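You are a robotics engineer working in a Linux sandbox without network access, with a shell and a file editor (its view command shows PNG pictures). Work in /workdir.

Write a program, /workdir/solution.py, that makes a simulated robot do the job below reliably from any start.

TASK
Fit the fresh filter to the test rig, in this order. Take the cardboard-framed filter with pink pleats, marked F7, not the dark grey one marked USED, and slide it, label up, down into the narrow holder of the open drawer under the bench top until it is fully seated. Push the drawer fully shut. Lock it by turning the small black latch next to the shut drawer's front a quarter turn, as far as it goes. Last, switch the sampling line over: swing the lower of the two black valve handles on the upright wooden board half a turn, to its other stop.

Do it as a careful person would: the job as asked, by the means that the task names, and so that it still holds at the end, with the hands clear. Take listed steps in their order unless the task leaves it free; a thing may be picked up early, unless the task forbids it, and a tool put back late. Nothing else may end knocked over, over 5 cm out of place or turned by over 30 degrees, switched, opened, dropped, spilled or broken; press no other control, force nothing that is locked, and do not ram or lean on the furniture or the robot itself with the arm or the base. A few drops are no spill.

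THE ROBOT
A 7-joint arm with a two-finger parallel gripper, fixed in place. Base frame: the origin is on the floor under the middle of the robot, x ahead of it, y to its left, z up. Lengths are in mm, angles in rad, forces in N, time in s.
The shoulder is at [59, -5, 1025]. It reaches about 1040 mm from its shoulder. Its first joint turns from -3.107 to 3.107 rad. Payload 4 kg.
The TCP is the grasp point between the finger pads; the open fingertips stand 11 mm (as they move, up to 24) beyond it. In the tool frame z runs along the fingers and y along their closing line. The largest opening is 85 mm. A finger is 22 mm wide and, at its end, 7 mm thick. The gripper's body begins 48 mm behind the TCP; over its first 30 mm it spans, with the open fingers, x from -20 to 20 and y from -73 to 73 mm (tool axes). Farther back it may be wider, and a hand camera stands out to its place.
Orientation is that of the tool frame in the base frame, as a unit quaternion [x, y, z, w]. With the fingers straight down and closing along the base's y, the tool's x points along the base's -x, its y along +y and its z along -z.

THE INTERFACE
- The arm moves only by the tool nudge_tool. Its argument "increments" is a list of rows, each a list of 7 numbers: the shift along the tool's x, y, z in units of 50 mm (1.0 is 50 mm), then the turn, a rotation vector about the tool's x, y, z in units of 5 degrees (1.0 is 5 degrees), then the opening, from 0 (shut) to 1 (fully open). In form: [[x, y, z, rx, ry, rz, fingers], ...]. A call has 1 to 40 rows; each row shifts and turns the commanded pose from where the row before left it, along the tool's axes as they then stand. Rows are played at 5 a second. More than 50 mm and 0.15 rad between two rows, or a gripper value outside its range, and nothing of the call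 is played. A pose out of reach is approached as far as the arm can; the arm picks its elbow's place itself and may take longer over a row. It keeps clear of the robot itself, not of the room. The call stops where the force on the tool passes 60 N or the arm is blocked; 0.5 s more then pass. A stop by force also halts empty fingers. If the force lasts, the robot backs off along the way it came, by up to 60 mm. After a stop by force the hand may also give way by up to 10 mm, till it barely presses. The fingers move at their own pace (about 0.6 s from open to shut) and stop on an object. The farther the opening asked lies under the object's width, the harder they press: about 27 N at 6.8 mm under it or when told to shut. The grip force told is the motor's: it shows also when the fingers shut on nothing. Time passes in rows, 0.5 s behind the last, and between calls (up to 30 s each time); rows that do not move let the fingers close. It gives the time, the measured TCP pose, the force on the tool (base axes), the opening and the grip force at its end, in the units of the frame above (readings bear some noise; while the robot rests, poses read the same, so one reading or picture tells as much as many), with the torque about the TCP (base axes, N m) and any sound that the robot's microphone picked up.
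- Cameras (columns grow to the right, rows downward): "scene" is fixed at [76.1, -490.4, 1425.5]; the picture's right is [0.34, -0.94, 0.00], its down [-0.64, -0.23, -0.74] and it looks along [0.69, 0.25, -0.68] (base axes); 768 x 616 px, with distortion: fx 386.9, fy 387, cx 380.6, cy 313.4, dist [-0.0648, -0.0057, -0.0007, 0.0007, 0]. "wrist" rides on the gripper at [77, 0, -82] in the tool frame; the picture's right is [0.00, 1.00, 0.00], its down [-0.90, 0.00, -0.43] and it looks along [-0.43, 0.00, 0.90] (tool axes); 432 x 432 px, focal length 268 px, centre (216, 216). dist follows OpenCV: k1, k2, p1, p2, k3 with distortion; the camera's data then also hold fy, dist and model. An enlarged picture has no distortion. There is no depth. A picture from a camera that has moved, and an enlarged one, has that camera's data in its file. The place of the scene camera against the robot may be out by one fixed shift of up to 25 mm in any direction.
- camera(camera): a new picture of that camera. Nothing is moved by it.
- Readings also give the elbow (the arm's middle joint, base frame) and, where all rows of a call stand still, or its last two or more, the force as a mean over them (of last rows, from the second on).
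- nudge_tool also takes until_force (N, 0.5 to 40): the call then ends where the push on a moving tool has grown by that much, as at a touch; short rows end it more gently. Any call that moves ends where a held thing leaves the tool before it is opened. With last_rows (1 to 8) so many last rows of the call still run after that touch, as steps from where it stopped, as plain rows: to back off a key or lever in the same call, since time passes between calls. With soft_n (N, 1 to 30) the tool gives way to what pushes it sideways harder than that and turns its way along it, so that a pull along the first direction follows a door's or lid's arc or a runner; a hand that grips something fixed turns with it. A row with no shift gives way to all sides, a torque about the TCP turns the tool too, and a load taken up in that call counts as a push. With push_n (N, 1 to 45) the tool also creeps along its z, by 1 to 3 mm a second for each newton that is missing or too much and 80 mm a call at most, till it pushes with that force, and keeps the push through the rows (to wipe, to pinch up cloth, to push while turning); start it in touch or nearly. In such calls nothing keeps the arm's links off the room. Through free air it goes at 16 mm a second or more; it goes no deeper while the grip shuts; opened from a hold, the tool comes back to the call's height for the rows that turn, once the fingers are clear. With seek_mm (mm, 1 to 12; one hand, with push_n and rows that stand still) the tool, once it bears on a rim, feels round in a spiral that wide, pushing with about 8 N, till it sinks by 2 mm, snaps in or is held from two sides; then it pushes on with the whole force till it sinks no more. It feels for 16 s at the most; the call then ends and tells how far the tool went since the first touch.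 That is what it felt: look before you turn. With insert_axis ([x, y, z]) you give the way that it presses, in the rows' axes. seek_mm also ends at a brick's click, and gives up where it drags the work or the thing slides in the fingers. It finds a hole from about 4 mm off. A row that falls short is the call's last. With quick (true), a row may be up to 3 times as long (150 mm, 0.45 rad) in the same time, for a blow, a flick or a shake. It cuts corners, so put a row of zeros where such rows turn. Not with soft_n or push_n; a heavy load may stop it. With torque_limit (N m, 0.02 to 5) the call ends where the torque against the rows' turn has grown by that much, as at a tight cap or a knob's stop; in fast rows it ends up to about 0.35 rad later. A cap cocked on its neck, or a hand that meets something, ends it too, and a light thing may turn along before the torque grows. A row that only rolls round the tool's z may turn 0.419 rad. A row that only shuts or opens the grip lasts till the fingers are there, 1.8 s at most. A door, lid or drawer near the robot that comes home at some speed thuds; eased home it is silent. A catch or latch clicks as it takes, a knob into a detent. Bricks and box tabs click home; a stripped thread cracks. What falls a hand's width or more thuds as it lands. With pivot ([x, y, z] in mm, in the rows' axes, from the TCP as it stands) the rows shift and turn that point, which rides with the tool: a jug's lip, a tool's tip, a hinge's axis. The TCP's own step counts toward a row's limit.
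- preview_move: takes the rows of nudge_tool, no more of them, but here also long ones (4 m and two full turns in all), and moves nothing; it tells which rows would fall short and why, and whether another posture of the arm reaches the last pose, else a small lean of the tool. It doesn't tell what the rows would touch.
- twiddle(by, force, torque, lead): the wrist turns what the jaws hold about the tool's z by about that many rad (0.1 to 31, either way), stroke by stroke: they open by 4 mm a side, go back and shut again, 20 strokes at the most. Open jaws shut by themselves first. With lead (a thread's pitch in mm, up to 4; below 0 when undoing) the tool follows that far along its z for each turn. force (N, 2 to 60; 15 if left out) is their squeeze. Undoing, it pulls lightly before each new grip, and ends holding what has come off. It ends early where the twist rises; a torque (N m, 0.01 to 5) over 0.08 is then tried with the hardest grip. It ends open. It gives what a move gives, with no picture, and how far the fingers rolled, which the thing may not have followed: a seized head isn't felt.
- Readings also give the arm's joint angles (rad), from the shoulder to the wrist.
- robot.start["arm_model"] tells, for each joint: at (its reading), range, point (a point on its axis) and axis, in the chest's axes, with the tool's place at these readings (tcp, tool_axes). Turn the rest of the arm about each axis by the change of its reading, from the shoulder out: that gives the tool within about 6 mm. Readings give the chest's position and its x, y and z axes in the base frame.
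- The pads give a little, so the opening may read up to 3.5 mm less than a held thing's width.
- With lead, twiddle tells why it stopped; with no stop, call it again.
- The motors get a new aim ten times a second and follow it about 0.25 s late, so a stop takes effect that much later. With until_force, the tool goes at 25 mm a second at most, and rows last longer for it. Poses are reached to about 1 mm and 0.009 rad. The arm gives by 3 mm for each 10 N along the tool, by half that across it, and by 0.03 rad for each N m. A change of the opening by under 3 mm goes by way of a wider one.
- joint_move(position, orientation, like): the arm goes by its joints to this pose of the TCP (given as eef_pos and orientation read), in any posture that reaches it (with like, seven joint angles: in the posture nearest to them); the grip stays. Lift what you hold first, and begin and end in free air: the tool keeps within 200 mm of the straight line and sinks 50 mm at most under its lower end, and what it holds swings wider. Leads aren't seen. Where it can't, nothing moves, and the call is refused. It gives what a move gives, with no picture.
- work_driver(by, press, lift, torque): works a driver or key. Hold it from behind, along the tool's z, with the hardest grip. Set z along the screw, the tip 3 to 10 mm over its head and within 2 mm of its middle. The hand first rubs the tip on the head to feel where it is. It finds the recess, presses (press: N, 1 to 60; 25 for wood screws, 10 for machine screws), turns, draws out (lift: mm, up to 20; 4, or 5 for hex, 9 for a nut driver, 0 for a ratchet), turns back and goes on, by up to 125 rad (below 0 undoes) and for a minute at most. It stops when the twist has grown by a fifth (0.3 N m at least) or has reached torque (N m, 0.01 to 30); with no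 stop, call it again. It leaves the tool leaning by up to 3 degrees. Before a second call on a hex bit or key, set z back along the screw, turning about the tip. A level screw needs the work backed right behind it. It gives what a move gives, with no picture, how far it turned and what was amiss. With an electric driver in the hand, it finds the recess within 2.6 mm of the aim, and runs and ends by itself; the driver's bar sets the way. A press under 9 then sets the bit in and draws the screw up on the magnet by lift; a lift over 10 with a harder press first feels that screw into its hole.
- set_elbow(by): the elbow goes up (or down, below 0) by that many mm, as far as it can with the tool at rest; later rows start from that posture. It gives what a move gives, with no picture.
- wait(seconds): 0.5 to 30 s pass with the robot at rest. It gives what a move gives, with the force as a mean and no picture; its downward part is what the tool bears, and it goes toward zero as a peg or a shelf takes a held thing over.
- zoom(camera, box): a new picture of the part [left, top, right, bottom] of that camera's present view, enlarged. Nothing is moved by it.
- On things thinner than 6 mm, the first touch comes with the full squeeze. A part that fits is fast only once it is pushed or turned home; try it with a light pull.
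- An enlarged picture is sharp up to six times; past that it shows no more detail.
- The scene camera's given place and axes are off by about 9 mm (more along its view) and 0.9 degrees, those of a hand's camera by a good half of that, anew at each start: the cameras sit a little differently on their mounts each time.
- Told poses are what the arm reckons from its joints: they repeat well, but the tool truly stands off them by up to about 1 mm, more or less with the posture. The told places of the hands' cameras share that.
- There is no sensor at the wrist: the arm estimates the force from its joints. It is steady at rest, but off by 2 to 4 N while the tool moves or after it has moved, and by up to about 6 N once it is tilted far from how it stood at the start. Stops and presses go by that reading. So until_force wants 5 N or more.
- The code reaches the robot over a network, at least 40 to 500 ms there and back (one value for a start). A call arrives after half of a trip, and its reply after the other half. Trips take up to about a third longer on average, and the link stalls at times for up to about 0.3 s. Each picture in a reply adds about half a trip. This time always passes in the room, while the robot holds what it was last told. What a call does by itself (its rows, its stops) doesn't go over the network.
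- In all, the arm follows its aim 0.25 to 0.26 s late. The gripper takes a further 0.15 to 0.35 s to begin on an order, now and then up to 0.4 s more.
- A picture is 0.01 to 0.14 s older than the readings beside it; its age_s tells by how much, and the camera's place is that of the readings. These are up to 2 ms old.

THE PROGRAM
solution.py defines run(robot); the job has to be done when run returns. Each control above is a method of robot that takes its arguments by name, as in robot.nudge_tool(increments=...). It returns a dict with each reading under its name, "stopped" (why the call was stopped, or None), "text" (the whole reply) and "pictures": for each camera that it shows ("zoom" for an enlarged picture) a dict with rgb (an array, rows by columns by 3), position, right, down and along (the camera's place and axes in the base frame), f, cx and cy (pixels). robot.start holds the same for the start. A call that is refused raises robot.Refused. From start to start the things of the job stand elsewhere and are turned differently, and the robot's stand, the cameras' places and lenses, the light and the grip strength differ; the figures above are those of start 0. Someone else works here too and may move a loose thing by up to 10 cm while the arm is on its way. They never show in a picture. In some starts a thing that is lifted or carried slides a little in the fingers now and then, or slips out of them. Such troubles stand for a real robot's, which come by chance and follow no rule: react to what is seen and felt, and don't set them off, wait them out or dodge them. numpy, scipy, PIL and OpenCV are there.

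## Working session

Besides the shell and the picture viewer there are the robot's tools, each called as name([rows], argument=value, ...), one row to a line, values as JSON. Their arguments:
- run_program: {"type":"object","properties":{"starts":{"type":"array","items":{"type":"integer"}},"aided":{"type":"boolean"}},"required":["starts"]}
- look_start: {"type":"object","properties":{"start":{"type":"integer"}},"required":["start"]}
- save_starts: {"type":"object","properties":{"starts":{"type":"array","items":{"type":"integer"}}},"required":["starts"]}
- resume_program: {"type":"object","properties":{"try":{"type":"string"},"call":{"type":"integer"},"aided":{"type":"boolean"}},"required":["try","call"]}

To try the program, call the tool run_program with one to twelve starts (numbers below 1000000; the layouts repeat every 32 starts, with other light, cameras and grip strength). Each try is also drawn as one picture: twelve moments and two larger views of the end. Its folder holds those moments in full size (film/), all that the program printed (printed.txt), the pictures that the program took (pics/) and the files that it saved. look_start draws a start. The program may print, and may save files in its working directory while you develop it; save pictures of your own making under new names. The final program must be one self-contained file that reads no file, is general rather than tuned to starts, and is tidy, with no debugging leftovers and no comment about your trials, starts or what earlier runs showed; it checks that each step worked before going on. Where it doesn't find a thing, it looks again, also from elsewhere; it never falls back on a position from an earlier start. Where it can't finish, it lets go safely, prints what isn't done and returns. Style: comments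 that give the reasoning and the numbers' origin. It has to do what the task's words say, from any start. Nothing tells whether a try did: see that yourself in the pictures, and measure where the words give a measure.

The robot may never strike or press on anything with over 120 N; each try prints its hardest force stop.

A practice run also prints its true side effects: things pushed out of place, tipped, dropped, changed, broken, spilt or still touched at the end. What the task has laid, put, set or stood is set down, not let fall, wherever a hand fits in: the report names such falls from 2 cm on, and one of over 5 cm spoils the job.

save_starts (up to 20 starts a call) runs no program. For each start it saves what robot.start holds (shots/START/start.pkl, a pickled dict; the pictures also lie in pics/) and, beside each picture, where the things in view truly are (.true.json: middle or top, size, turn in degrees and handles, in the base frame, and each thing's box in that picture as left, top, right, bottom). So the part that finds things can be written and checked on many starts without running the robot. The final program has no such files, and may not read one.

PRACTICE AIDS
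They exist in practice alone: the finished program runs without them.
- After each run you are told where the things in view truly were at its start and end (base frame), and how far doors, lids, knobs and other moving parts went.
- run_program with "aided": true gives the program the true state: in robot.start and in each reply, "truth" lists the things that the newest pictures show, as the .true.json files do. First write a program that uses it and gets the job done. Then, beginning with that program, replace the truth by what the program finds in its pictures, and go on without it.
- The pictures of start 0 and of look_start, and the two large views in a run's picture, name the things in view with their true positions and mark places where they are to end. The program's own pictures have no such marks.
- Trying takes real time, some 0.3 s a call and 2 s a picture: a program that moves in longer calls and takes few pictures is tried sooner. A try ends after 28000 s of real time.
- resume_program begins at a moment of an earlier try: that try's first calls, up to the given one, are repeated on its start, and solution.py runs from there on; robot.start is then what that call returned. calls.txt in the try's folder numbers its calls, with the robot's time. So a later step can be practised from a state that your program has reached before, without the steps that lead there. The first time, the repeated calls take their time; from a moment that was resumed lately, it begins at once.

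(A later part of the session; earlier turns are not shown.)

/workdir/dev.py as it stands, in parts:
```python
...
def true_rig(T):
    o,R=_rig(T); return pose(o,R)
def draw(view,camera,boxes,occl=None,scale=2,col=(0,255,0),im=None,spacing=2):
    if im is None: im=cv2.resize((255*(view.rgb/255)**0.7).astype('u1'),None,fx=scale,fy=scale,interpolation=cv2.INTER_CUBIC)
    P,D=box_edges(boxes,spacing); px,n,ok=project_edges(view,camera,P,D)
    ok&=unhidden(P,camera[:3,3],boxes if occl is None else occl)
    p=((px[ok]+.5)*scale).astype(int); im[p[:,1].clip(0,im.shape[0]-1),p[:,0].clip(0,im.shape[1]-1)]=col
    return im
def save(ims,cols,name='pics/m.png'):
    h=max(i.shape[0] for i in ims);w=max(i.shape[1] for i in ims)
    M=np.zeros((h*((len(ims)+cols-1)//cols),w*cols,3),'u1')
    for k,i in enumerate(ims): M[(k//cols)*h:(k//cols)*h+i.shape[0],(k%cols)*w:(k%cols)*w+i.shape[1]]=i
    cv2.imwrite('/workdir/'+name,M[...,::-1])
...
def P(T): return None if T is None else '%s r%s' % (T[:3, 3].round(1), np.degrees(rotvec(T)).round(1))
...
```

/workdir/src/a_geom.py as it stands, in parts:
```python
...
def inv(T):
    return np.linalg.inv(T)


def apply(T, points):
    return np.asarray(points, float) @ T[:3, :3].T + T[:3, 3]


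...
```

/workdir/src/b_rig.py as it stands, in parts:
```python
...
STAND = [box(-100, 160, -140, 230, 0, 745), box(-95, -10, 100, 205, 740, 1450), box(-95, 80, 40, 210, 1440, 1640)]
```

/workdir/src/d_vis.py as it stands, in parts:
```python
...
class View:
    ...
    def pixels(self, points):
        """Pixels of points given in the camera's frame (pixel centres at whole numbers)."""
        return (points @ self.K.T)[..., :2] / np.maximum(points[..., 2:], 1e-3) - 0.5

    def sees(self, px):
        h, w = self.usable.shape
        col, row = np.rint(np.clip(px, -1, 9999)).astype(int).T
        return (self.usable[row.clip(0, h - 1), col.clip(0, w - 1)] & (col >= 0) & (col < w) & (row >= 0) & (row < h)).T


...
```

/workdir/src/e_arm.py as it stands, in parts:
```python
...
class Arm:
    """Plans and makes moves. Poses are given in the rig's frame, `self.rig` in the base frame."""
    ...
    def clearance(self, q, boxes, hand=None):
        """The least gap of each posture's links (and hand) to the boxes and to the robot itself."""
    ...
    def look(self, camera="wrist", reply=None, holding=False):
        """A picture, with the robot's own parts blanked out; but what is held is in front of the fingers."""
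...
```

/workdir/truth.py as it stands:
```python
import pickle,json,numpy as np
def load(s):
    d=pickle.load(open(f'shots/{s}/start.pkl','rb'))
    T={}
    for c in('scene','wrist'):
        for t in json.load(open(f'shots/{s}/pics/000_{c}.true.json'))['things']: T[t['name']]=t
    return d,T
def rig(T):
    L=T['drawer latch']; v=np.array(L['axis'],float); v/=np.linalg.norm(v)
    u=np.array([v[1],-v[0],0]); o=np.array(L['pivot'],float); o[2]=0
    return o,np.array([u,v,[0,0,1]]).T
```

```bash
cd /workdir; cat > t16.py <<'E'
exec(open('dev.py').read())
for s in range(32):
    d,T=load(s); a=Arm(type('R',(),{'start':d})); a.rig=true_rig(T)
    print(s,a.q,d['elbow'],d['chest position'],np.round(d['pictures']['scene']['position']),a.clearance(a.q[None],[]).round(), P(inv(a.rig)))
E
python3 t16.py | cut -c1-220
```

```text
0 [-0.1   0.25  0.48  1.37 -0.12  1.54 -2.56] [167.2, -17.0, 1431.1] [-0.1, -0.0, 1024.9] [  76. -490. 1426.] [52.] [-415.8 -632.2    0. ] r[ 0.  0. 45.]
1 [ 0.71  0.24 -0.03  1.23  0.01  1.67  2.4 ] [139.9, 61.9, 1433.0] [-0.0, -0.1, 1024.7] [  69.  643. 1579.] [8.] [-316.1 -632.9    0. ] r[ 0.  0. 45.]
2 [ 2.06 -0.32  1.33  1.54  0.31  1.67  2.44] [127.9, -107.1, 1426.0] [0.1, 0.1, 1024.7] [  73. -636. 1585.] [85.] [-565.7 -482.2    0. ] r[ 0.  0. 45.]
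3 [ 1.11  0.6  -1.52  1.47  0.6   1.62  0.56] [172.0, 201.7, 1376.0] [-0.0, -0.2, 1024.9] [ 406. -464. 1441.] [19.] [-466. -582.    0.] r[0. 0. 0.]
4 [ 1.61  0.15 -0.02  1.56  0.01  1.43  1.51] [63.0, 65.1, 1441.0] [-0.1, 0.0, 1024.8] [ 404. -477. 1581.] [-53.] [-566. -482.    0.] r[0. 0. 0.]
5 [-0.71  0.47 -1.36  1.5   0.46  1.54  2.5 ] [192.9, -128.0, 1403.0] [0.0, 0.1, 1024.9] [  64.  623. 1429.] [91.] [-565.7 -582.7    0. ] r[ 0.  0. 45.]
6 [ 1.18  0.25 -0.03  1.44  0.01  1.45  1.94] [105.0, 93.9, 1432.1] [0.0, 0.3, 1024.8] [ 232. -474. 1426.] [-26.] [-716. -332.    0.] r[0. 0. 0.]
7 [-0.03  0.29  0.71  1.44 -0.19  1.48 -2.41] [185.8, -10.9, 1426.0] [0.1, 0.0, 1024.9] [ 229. -643. 1575.] [66.] [-616. -432.    0.] r[ 0.  0. 90.]
8 [ 0.97  0.06 -0.02  1.52  0.    1.56  2.16] [78.9, 18.2, 1445.0] [-0.2, -0.2, 1025.0] [ 389. -618. 1435.] [-30.] [-466. -482.    0.] r[0. 0. 0.]
9 [ 1.13  0.07  0.1   1.33 -0.01  1.73  2.11] [78.1, 27.2, 1444.0] [-0.1, 0.0, 1024.8] [  61. -472. 1428.] [-38.] [-415.8 -632.2    0. ] r[ 0.  0. 45.]
10 [-1.74  0.16  0.01  1.44  0.    1.54 -1.4 ] [43.1, -65.0, 1440.1] [-0.0, -0.1, 1024.8] [ 395.  468. 1591.] [54.] [-215.7 -632.9    0. ] r[  0.   0. 135.]
11 [ 0.32  0.26 -0.41  1.45  0.11  1.45  2.41] [163.1, 27.8, 1431.9] [0.0, 0.1, 1024.8] [  65. -626. 1586.] [33.] [-615.9 -432.     0. ] r[ 0.  0. 45.]
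12 [ 0.65  0.04 -0.01  1.33  0.    1.77  2.48] [78.1, 6.9, 1445.0] [0.1, 0.2, 1024.5] [ 230. -623. 1427.] [-19.] [-466. -582.    0.] r[0. 0. 0.]
13 [ 1.02  0.07 -0.01  1.48  0.    1.6   2.11] [79.0, 21.0, 1445.0] [-0.0, 0.2, 1024.9] [  76.  634. 1588.] [-33.] [-316.1 -632.9    0. ] r[ 0.  0. 45.]
14 [-0.87  0.07  0.27  1.4  -0.02  1.67 -2.01] [77.0, -29.0, 1444.1] [0.1, -0.1, 1024.8] [  69. -484. 1423.] [16.] [-266. -682.    0.] r[ 0.  0. 90.]
15 [ 2.11 -0.58  1.32  1.39  0.59  1.86  2.5 ] [185.9, -189.8, 1379.1] [0.0, 0.0, 1024.9] [ 394. -470. 1428.] [96.] [-316.1 -632.9    0. ] r[ 0.  0. 45.]
16 [ 1.25  0.1   0.01  1.37 -0.    1.68  1.91] [78.1, 35.8, 1444.0] [-0.0, -0.0, 1024.9] [ 240. -621. 1437.] [-49.] [-415.8 -632.2    0. ] r[ 0.  0. 45.]
17 [0.73 0.06 0.01 1.25 0.   1.83 2.43] [82.0, 13.0, 1445.0] [0.1, 0.0, 1024.6] [ 403. -621. 1427.] [-24.] [-516.2 -432.7    0. ] r[ 0.  0. 45.]
18 [ 1.38  0.12  0.02  1.24 -0.    1.77  1.78] [75.1, 50.0, 1442.0] [0.1, -0.1, 1024.8] [ 404. -468. 1591.] [-54.] [-616. -432.    0.] r[0. 0. 0.]
19 [-0.24  0.01  0.21  1.48 -0.01  1.65 -2.68] [65.3, -7.1, 1445.9] [-0.0, -0.0, 1024.6] [  61. -628. 1422.] [-5.] [-616. -532.    0.] r[ 0.  0. 90.]
20 [-0.27  0.24  0.51  1.36 -0.11  1.57 -2.37] [157.0, -34.0, 1433.1] [-0.0, -0.1, 1024.8] [ 398. -628. 1420.] [55.] [-516. -482.    0.] r[ 0.  0. 90.]
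21 [ 0.45  0.16  0.82  1.38 -0.12  1.65 -2.79] [129.0, 25.1, 1439.1] [-0.1, 0.1, 1024.8] [ 396. -470. 1588.] [-1.] [-265.9 -683.1    0. ] r[ 0.  0. 45.]
22 [-2.13 -0.47 -1.24  1.43 -0.47  1.84 -2.35] [157.0, 172.1, 1396.1] [0.1, -0.1, 1024.9] [  68.  629. 1586.] [37.] [-316.1 -632.9    0. ] r[ 0.  0. 45.]
23 [ 0.37  0.03 -0.2   1.48  0.01  1.63  2.58] [72.9, -1.1, 1445.0] [-0.1, 0.1, 1024.9] [ 412. -620. 1431.] [-18.] [-316.1 -632.9    0. ] r[ 0.  0. 45.]
24 [ 0.87  0.05 -0.03  1.49  0.    1.6   2.24] [78.0, 13.0, 1445.1] [-0.1, 0.1, 1024.7] [  79. -630. 1597.] [-27.] [-415.8 -632.2    0. ] r[ 0.  0. 45.]
25 [ 2.08 -0.42  1.27  1.52  0.41  1.73  2.37] [150.0, -140.2, 1410.8] [0.1, -0.1, 1024.8] [ 221. -622. 1426.] [89.] [-415.8 -632.2    0. ] r[ 0.  0. 45.]
26 [ 1.28  0.1  -0.03  1.49  0.    1.55  1.83] [78.0, 40.0, 1443.1] [0.2, 0.0, 1024.9] [ 235. -623. 1429.] [-53.] [-316.1 -632.9    0. ] r[ 0.  0. 45.]
27 [ 1.37  0.1   0.16  1.26 -0.02  1.78  1.93] [74.0, 42.0, 1443.0] [0.0, 0.1, 1024.7] [ 411. -619. 1592.] [-54.] [-316.1 -632.9    0. ] r[ 0.  0. 45.]
28 [ 1.42  0.11  0.07  1.34 -0.01  1.69  1.79] [72.0, 45.1, 1442.9] [-0.0, -0.0, 1024.8] [ 401. -475. 1582.] [-55.] [-466. -583.    0.] r[0. 0. 0.]
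29 [ 0.33  0.03 -0.21  1.44  0.01  1.67  2.61] [72.9, -1.1, 1445.1] [-0.0, -0.0, 1024.8] [ 247.  631. 1432.] [-16.] [-265.9 -683.1    0. ] r[ 0.  0. 45.]
30 [ 0.74  0.54  1.64  1.39 -0.55  1.76 -2.35] [231.2, 142.0, 1383.1] [-0.0, 0.0, 1024.9] [ 399. -624. 1424.] [75.] [-615.2 -432.7    0. ] r[ 0.  0. 45.]
31 [ 1.53  0.2  -0.36  1.23  0.07  1.73  1.27] [69.0, 79.9, 1438.0] [0.0, 0.2, 1024.8] [ 217. -617. 1592.] [-64.] [-516. -533.    0.] r[0. 0. 0.]
```

View /workdir/runs/009_start3/film.png

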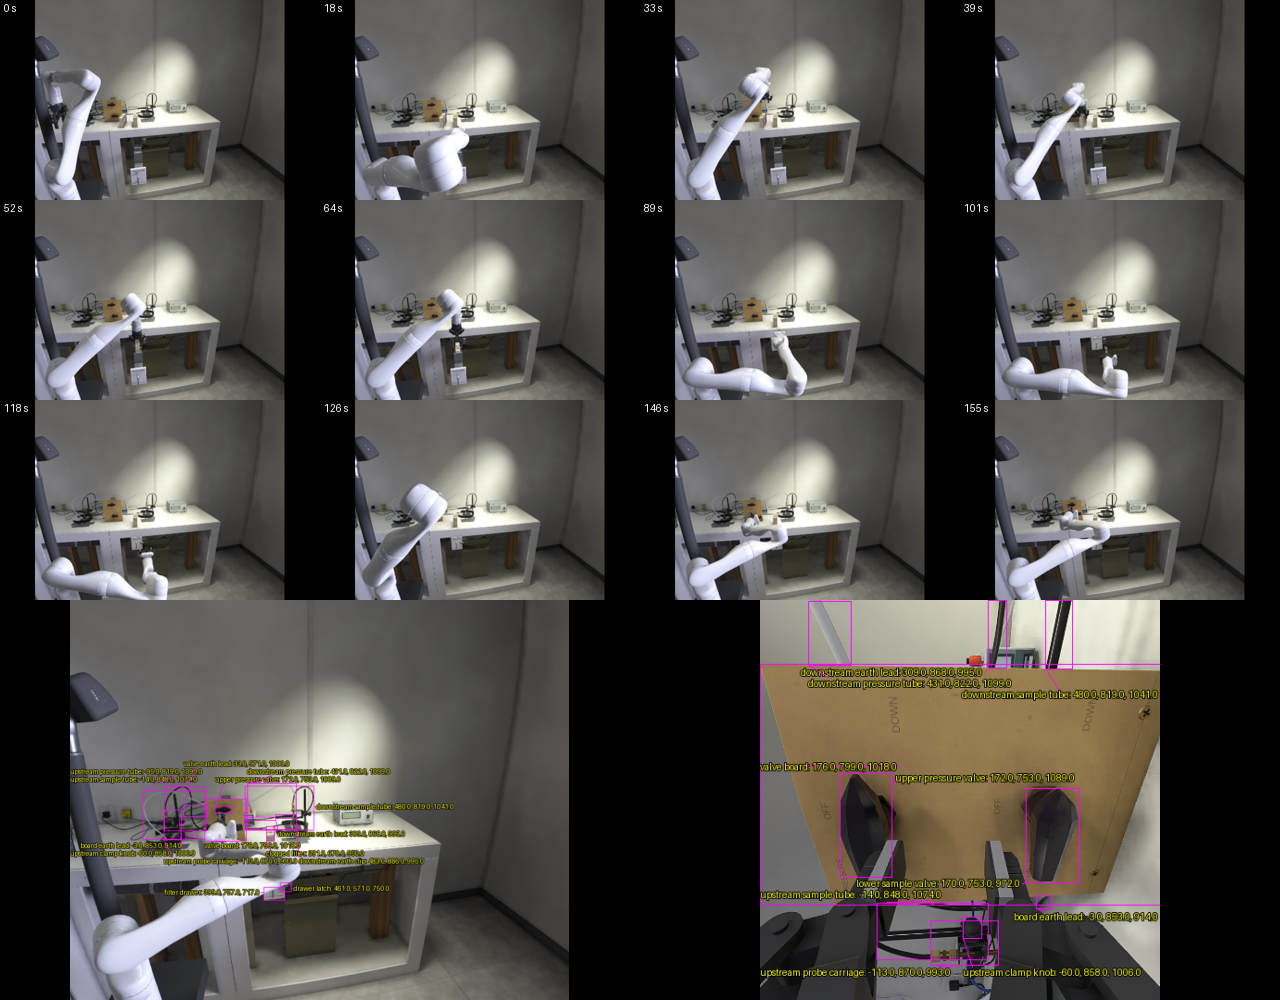

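```bash
cd /workdir; cat > t17.py <<'E'
exec(open('dev.py').read())
ims=[]
for s in (3,4,18,31,10,29):
    d,T=load(s); a=Arm(type('R',(),{'start':d})); v=a.look('scene',reply=d)
    im=draw(v,v.told,STAND,scale=1,spacing=4)
    ims.append(im[:450,:400] if d['pictures']['scene']['position'][1]<0 else im[:450,-400:])
save(ims,3)
E
python3 t17.py
```

```text
(no output)
```

View /workdir/pics/m.png

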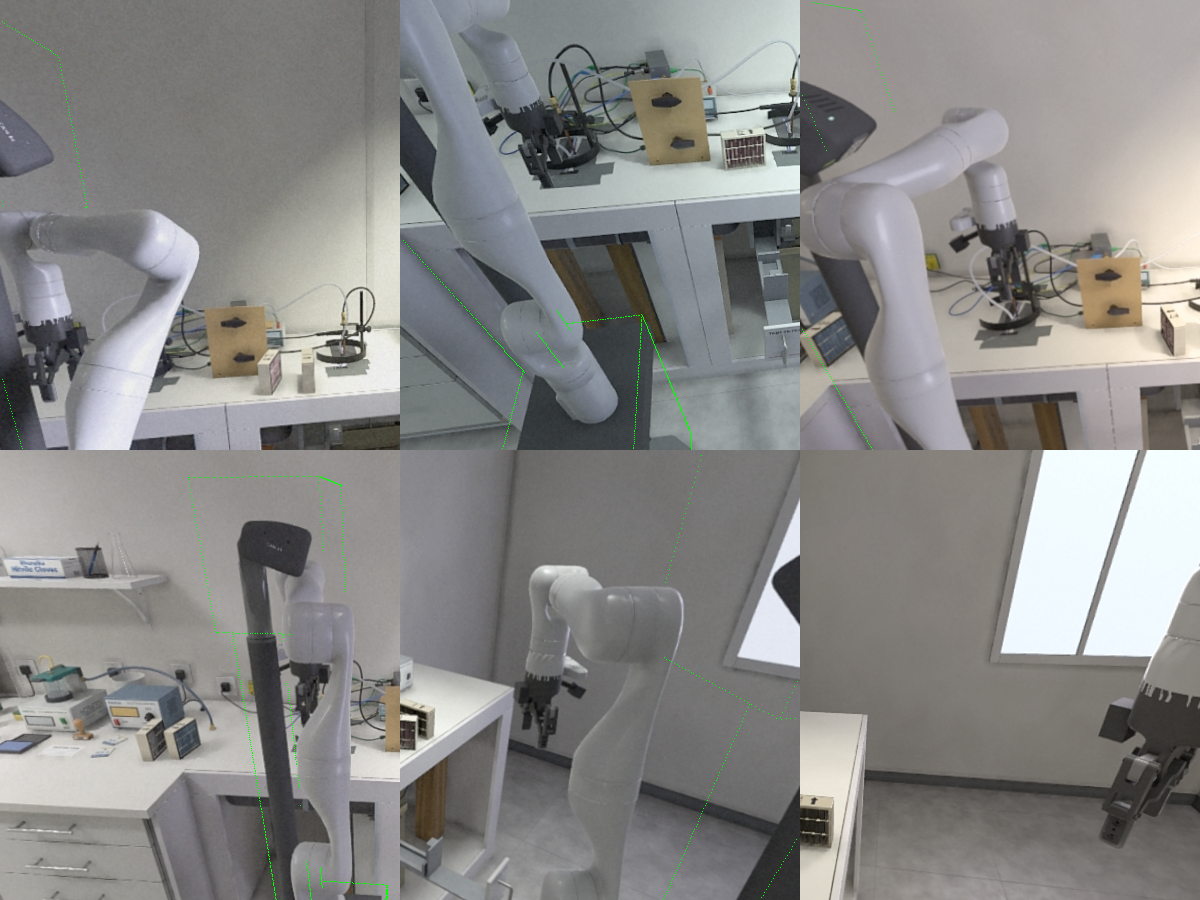

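```bash
cd /workdir; cat > t18.py <<'E'
exec(open('dev.py').read())
xs,ys,zs=np.arange(-200,151,5),np.arange(0,301,5),np.arange(750,1701,5)
G=np.stack(np.meshgrid(xs,ys,zs,indexing='ij'),-1).reshape(-1,3).astype(float)
n=np.zeros(len(G));dk=np.zeros(len(G))
for s in range(32):
    d,T=load(s); a=Arm(type('R',(),{'start':d})); v=a.look('scene',reply=d)
    loc=apply(inv(v.told),G); px=v.pixels(loc); ok=v.sees(px)&(loc[:,2]>50)
    g=v.rgb.mean(2); c,r=np.rint(px[ok]).astype(int).T
    dark=g[r,c]<0.62*np.percentile(g,65)
    n[ok]+=1; dk[ok]+=dark
f=((dk)/(n+1)).reshape(len(xs),len(ys),len(zs))
for z in range(900,1700,25):
    k=list(zs).index(z); m=f[:,:,k]; I,J=np.nonzero(m>max(0.55,m.max()-0.15))
    print(z,m.max().round(2),(xs[I].min(),xs[I].max(),ys[J].min(),ys[J].max()) if len(I) else '', n.reshape(f.shape)[30,30,k])
ims=[cv2.resize((255*a_).astype('u1'),None,fx=4,fy=4,interpolation=0)[...,None].repeat(3,2) for a_ in (f.max(1).T[::-1],f.max(0).T[::-1])]
save(ims,2)
E
python3 t18.py | sed 's/np.int64//g'
```

```text
900 0.88 ((-110), (140), (0), (300)) 16.0
925 0.91 ((-110), (10), (150), (295)) 11.0
950 0.92 ((-110), (-40), (140), (300)) 11.0
975 0.92 ((-80), (-40), (110), (230)) 10.0
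1000 0.92 ((-80), (-35), (115), (225)) 10.0
1025 0.92 ((-80), (-35), (120), (215)) 11.0
1050 0.92 ((-75), (-35), (120), (210)) 12.0
1075 0.92 ((-85), (-40), (120), (210)) 12.0
1100 0.92 ((-80), (-40), (105), (205)) 12.0
1125 0.92 ((-90), (-35), (120), (220)) 11.0
1150 0.92 ((-105), (-40), (125), (280)) 11.0
1175 0.92 ((-110), (-40), (125), (300)) 11.0
1200 0.92 ((-105), (-40), (125), (300)) 10.0
1225 0.92 ((-105), (-30), (105), (300)) 10.0
1250 0.92 ((-110), (-10), (100), (300)) 11.0
1275 0.91 ((-105), (-5), (110), (300)) 9.0
1300 0.89 ((-105), (85), (85), (300)) 7.0
1325 0.86 ((-140), (-20), (70), (300)) 7.0
1350 0.88 ((-130), (-35), (110), (300)) 5.0
1375 0.88 ((-145), (-35), (115), (300)) 5.0
1400 0.86 ((-115), (-35), (125), (300)) 4.0
1425 0.8 ((-145), (-30), (105), (300)) 3.0
1450 0.8 ((-145), (-35), (120), (300)) 3.0
1475 0.8 ((-135), (-40), (135), (300)) 3.0
1500 0.83 ((-145), (20), (85), (300)) 4.0
1525 0.83 ((-140), (55), (65), (300)) 3.0
1550 0.83 ((-80), (40), (50), (300)) 2.0
1575 0.67 ((-125), (20), (80), (300)) 2.0
1600 0.33  2.0
1625 0.0  1.0
1650 0.0  1.0
1675 0.0  1.0
```

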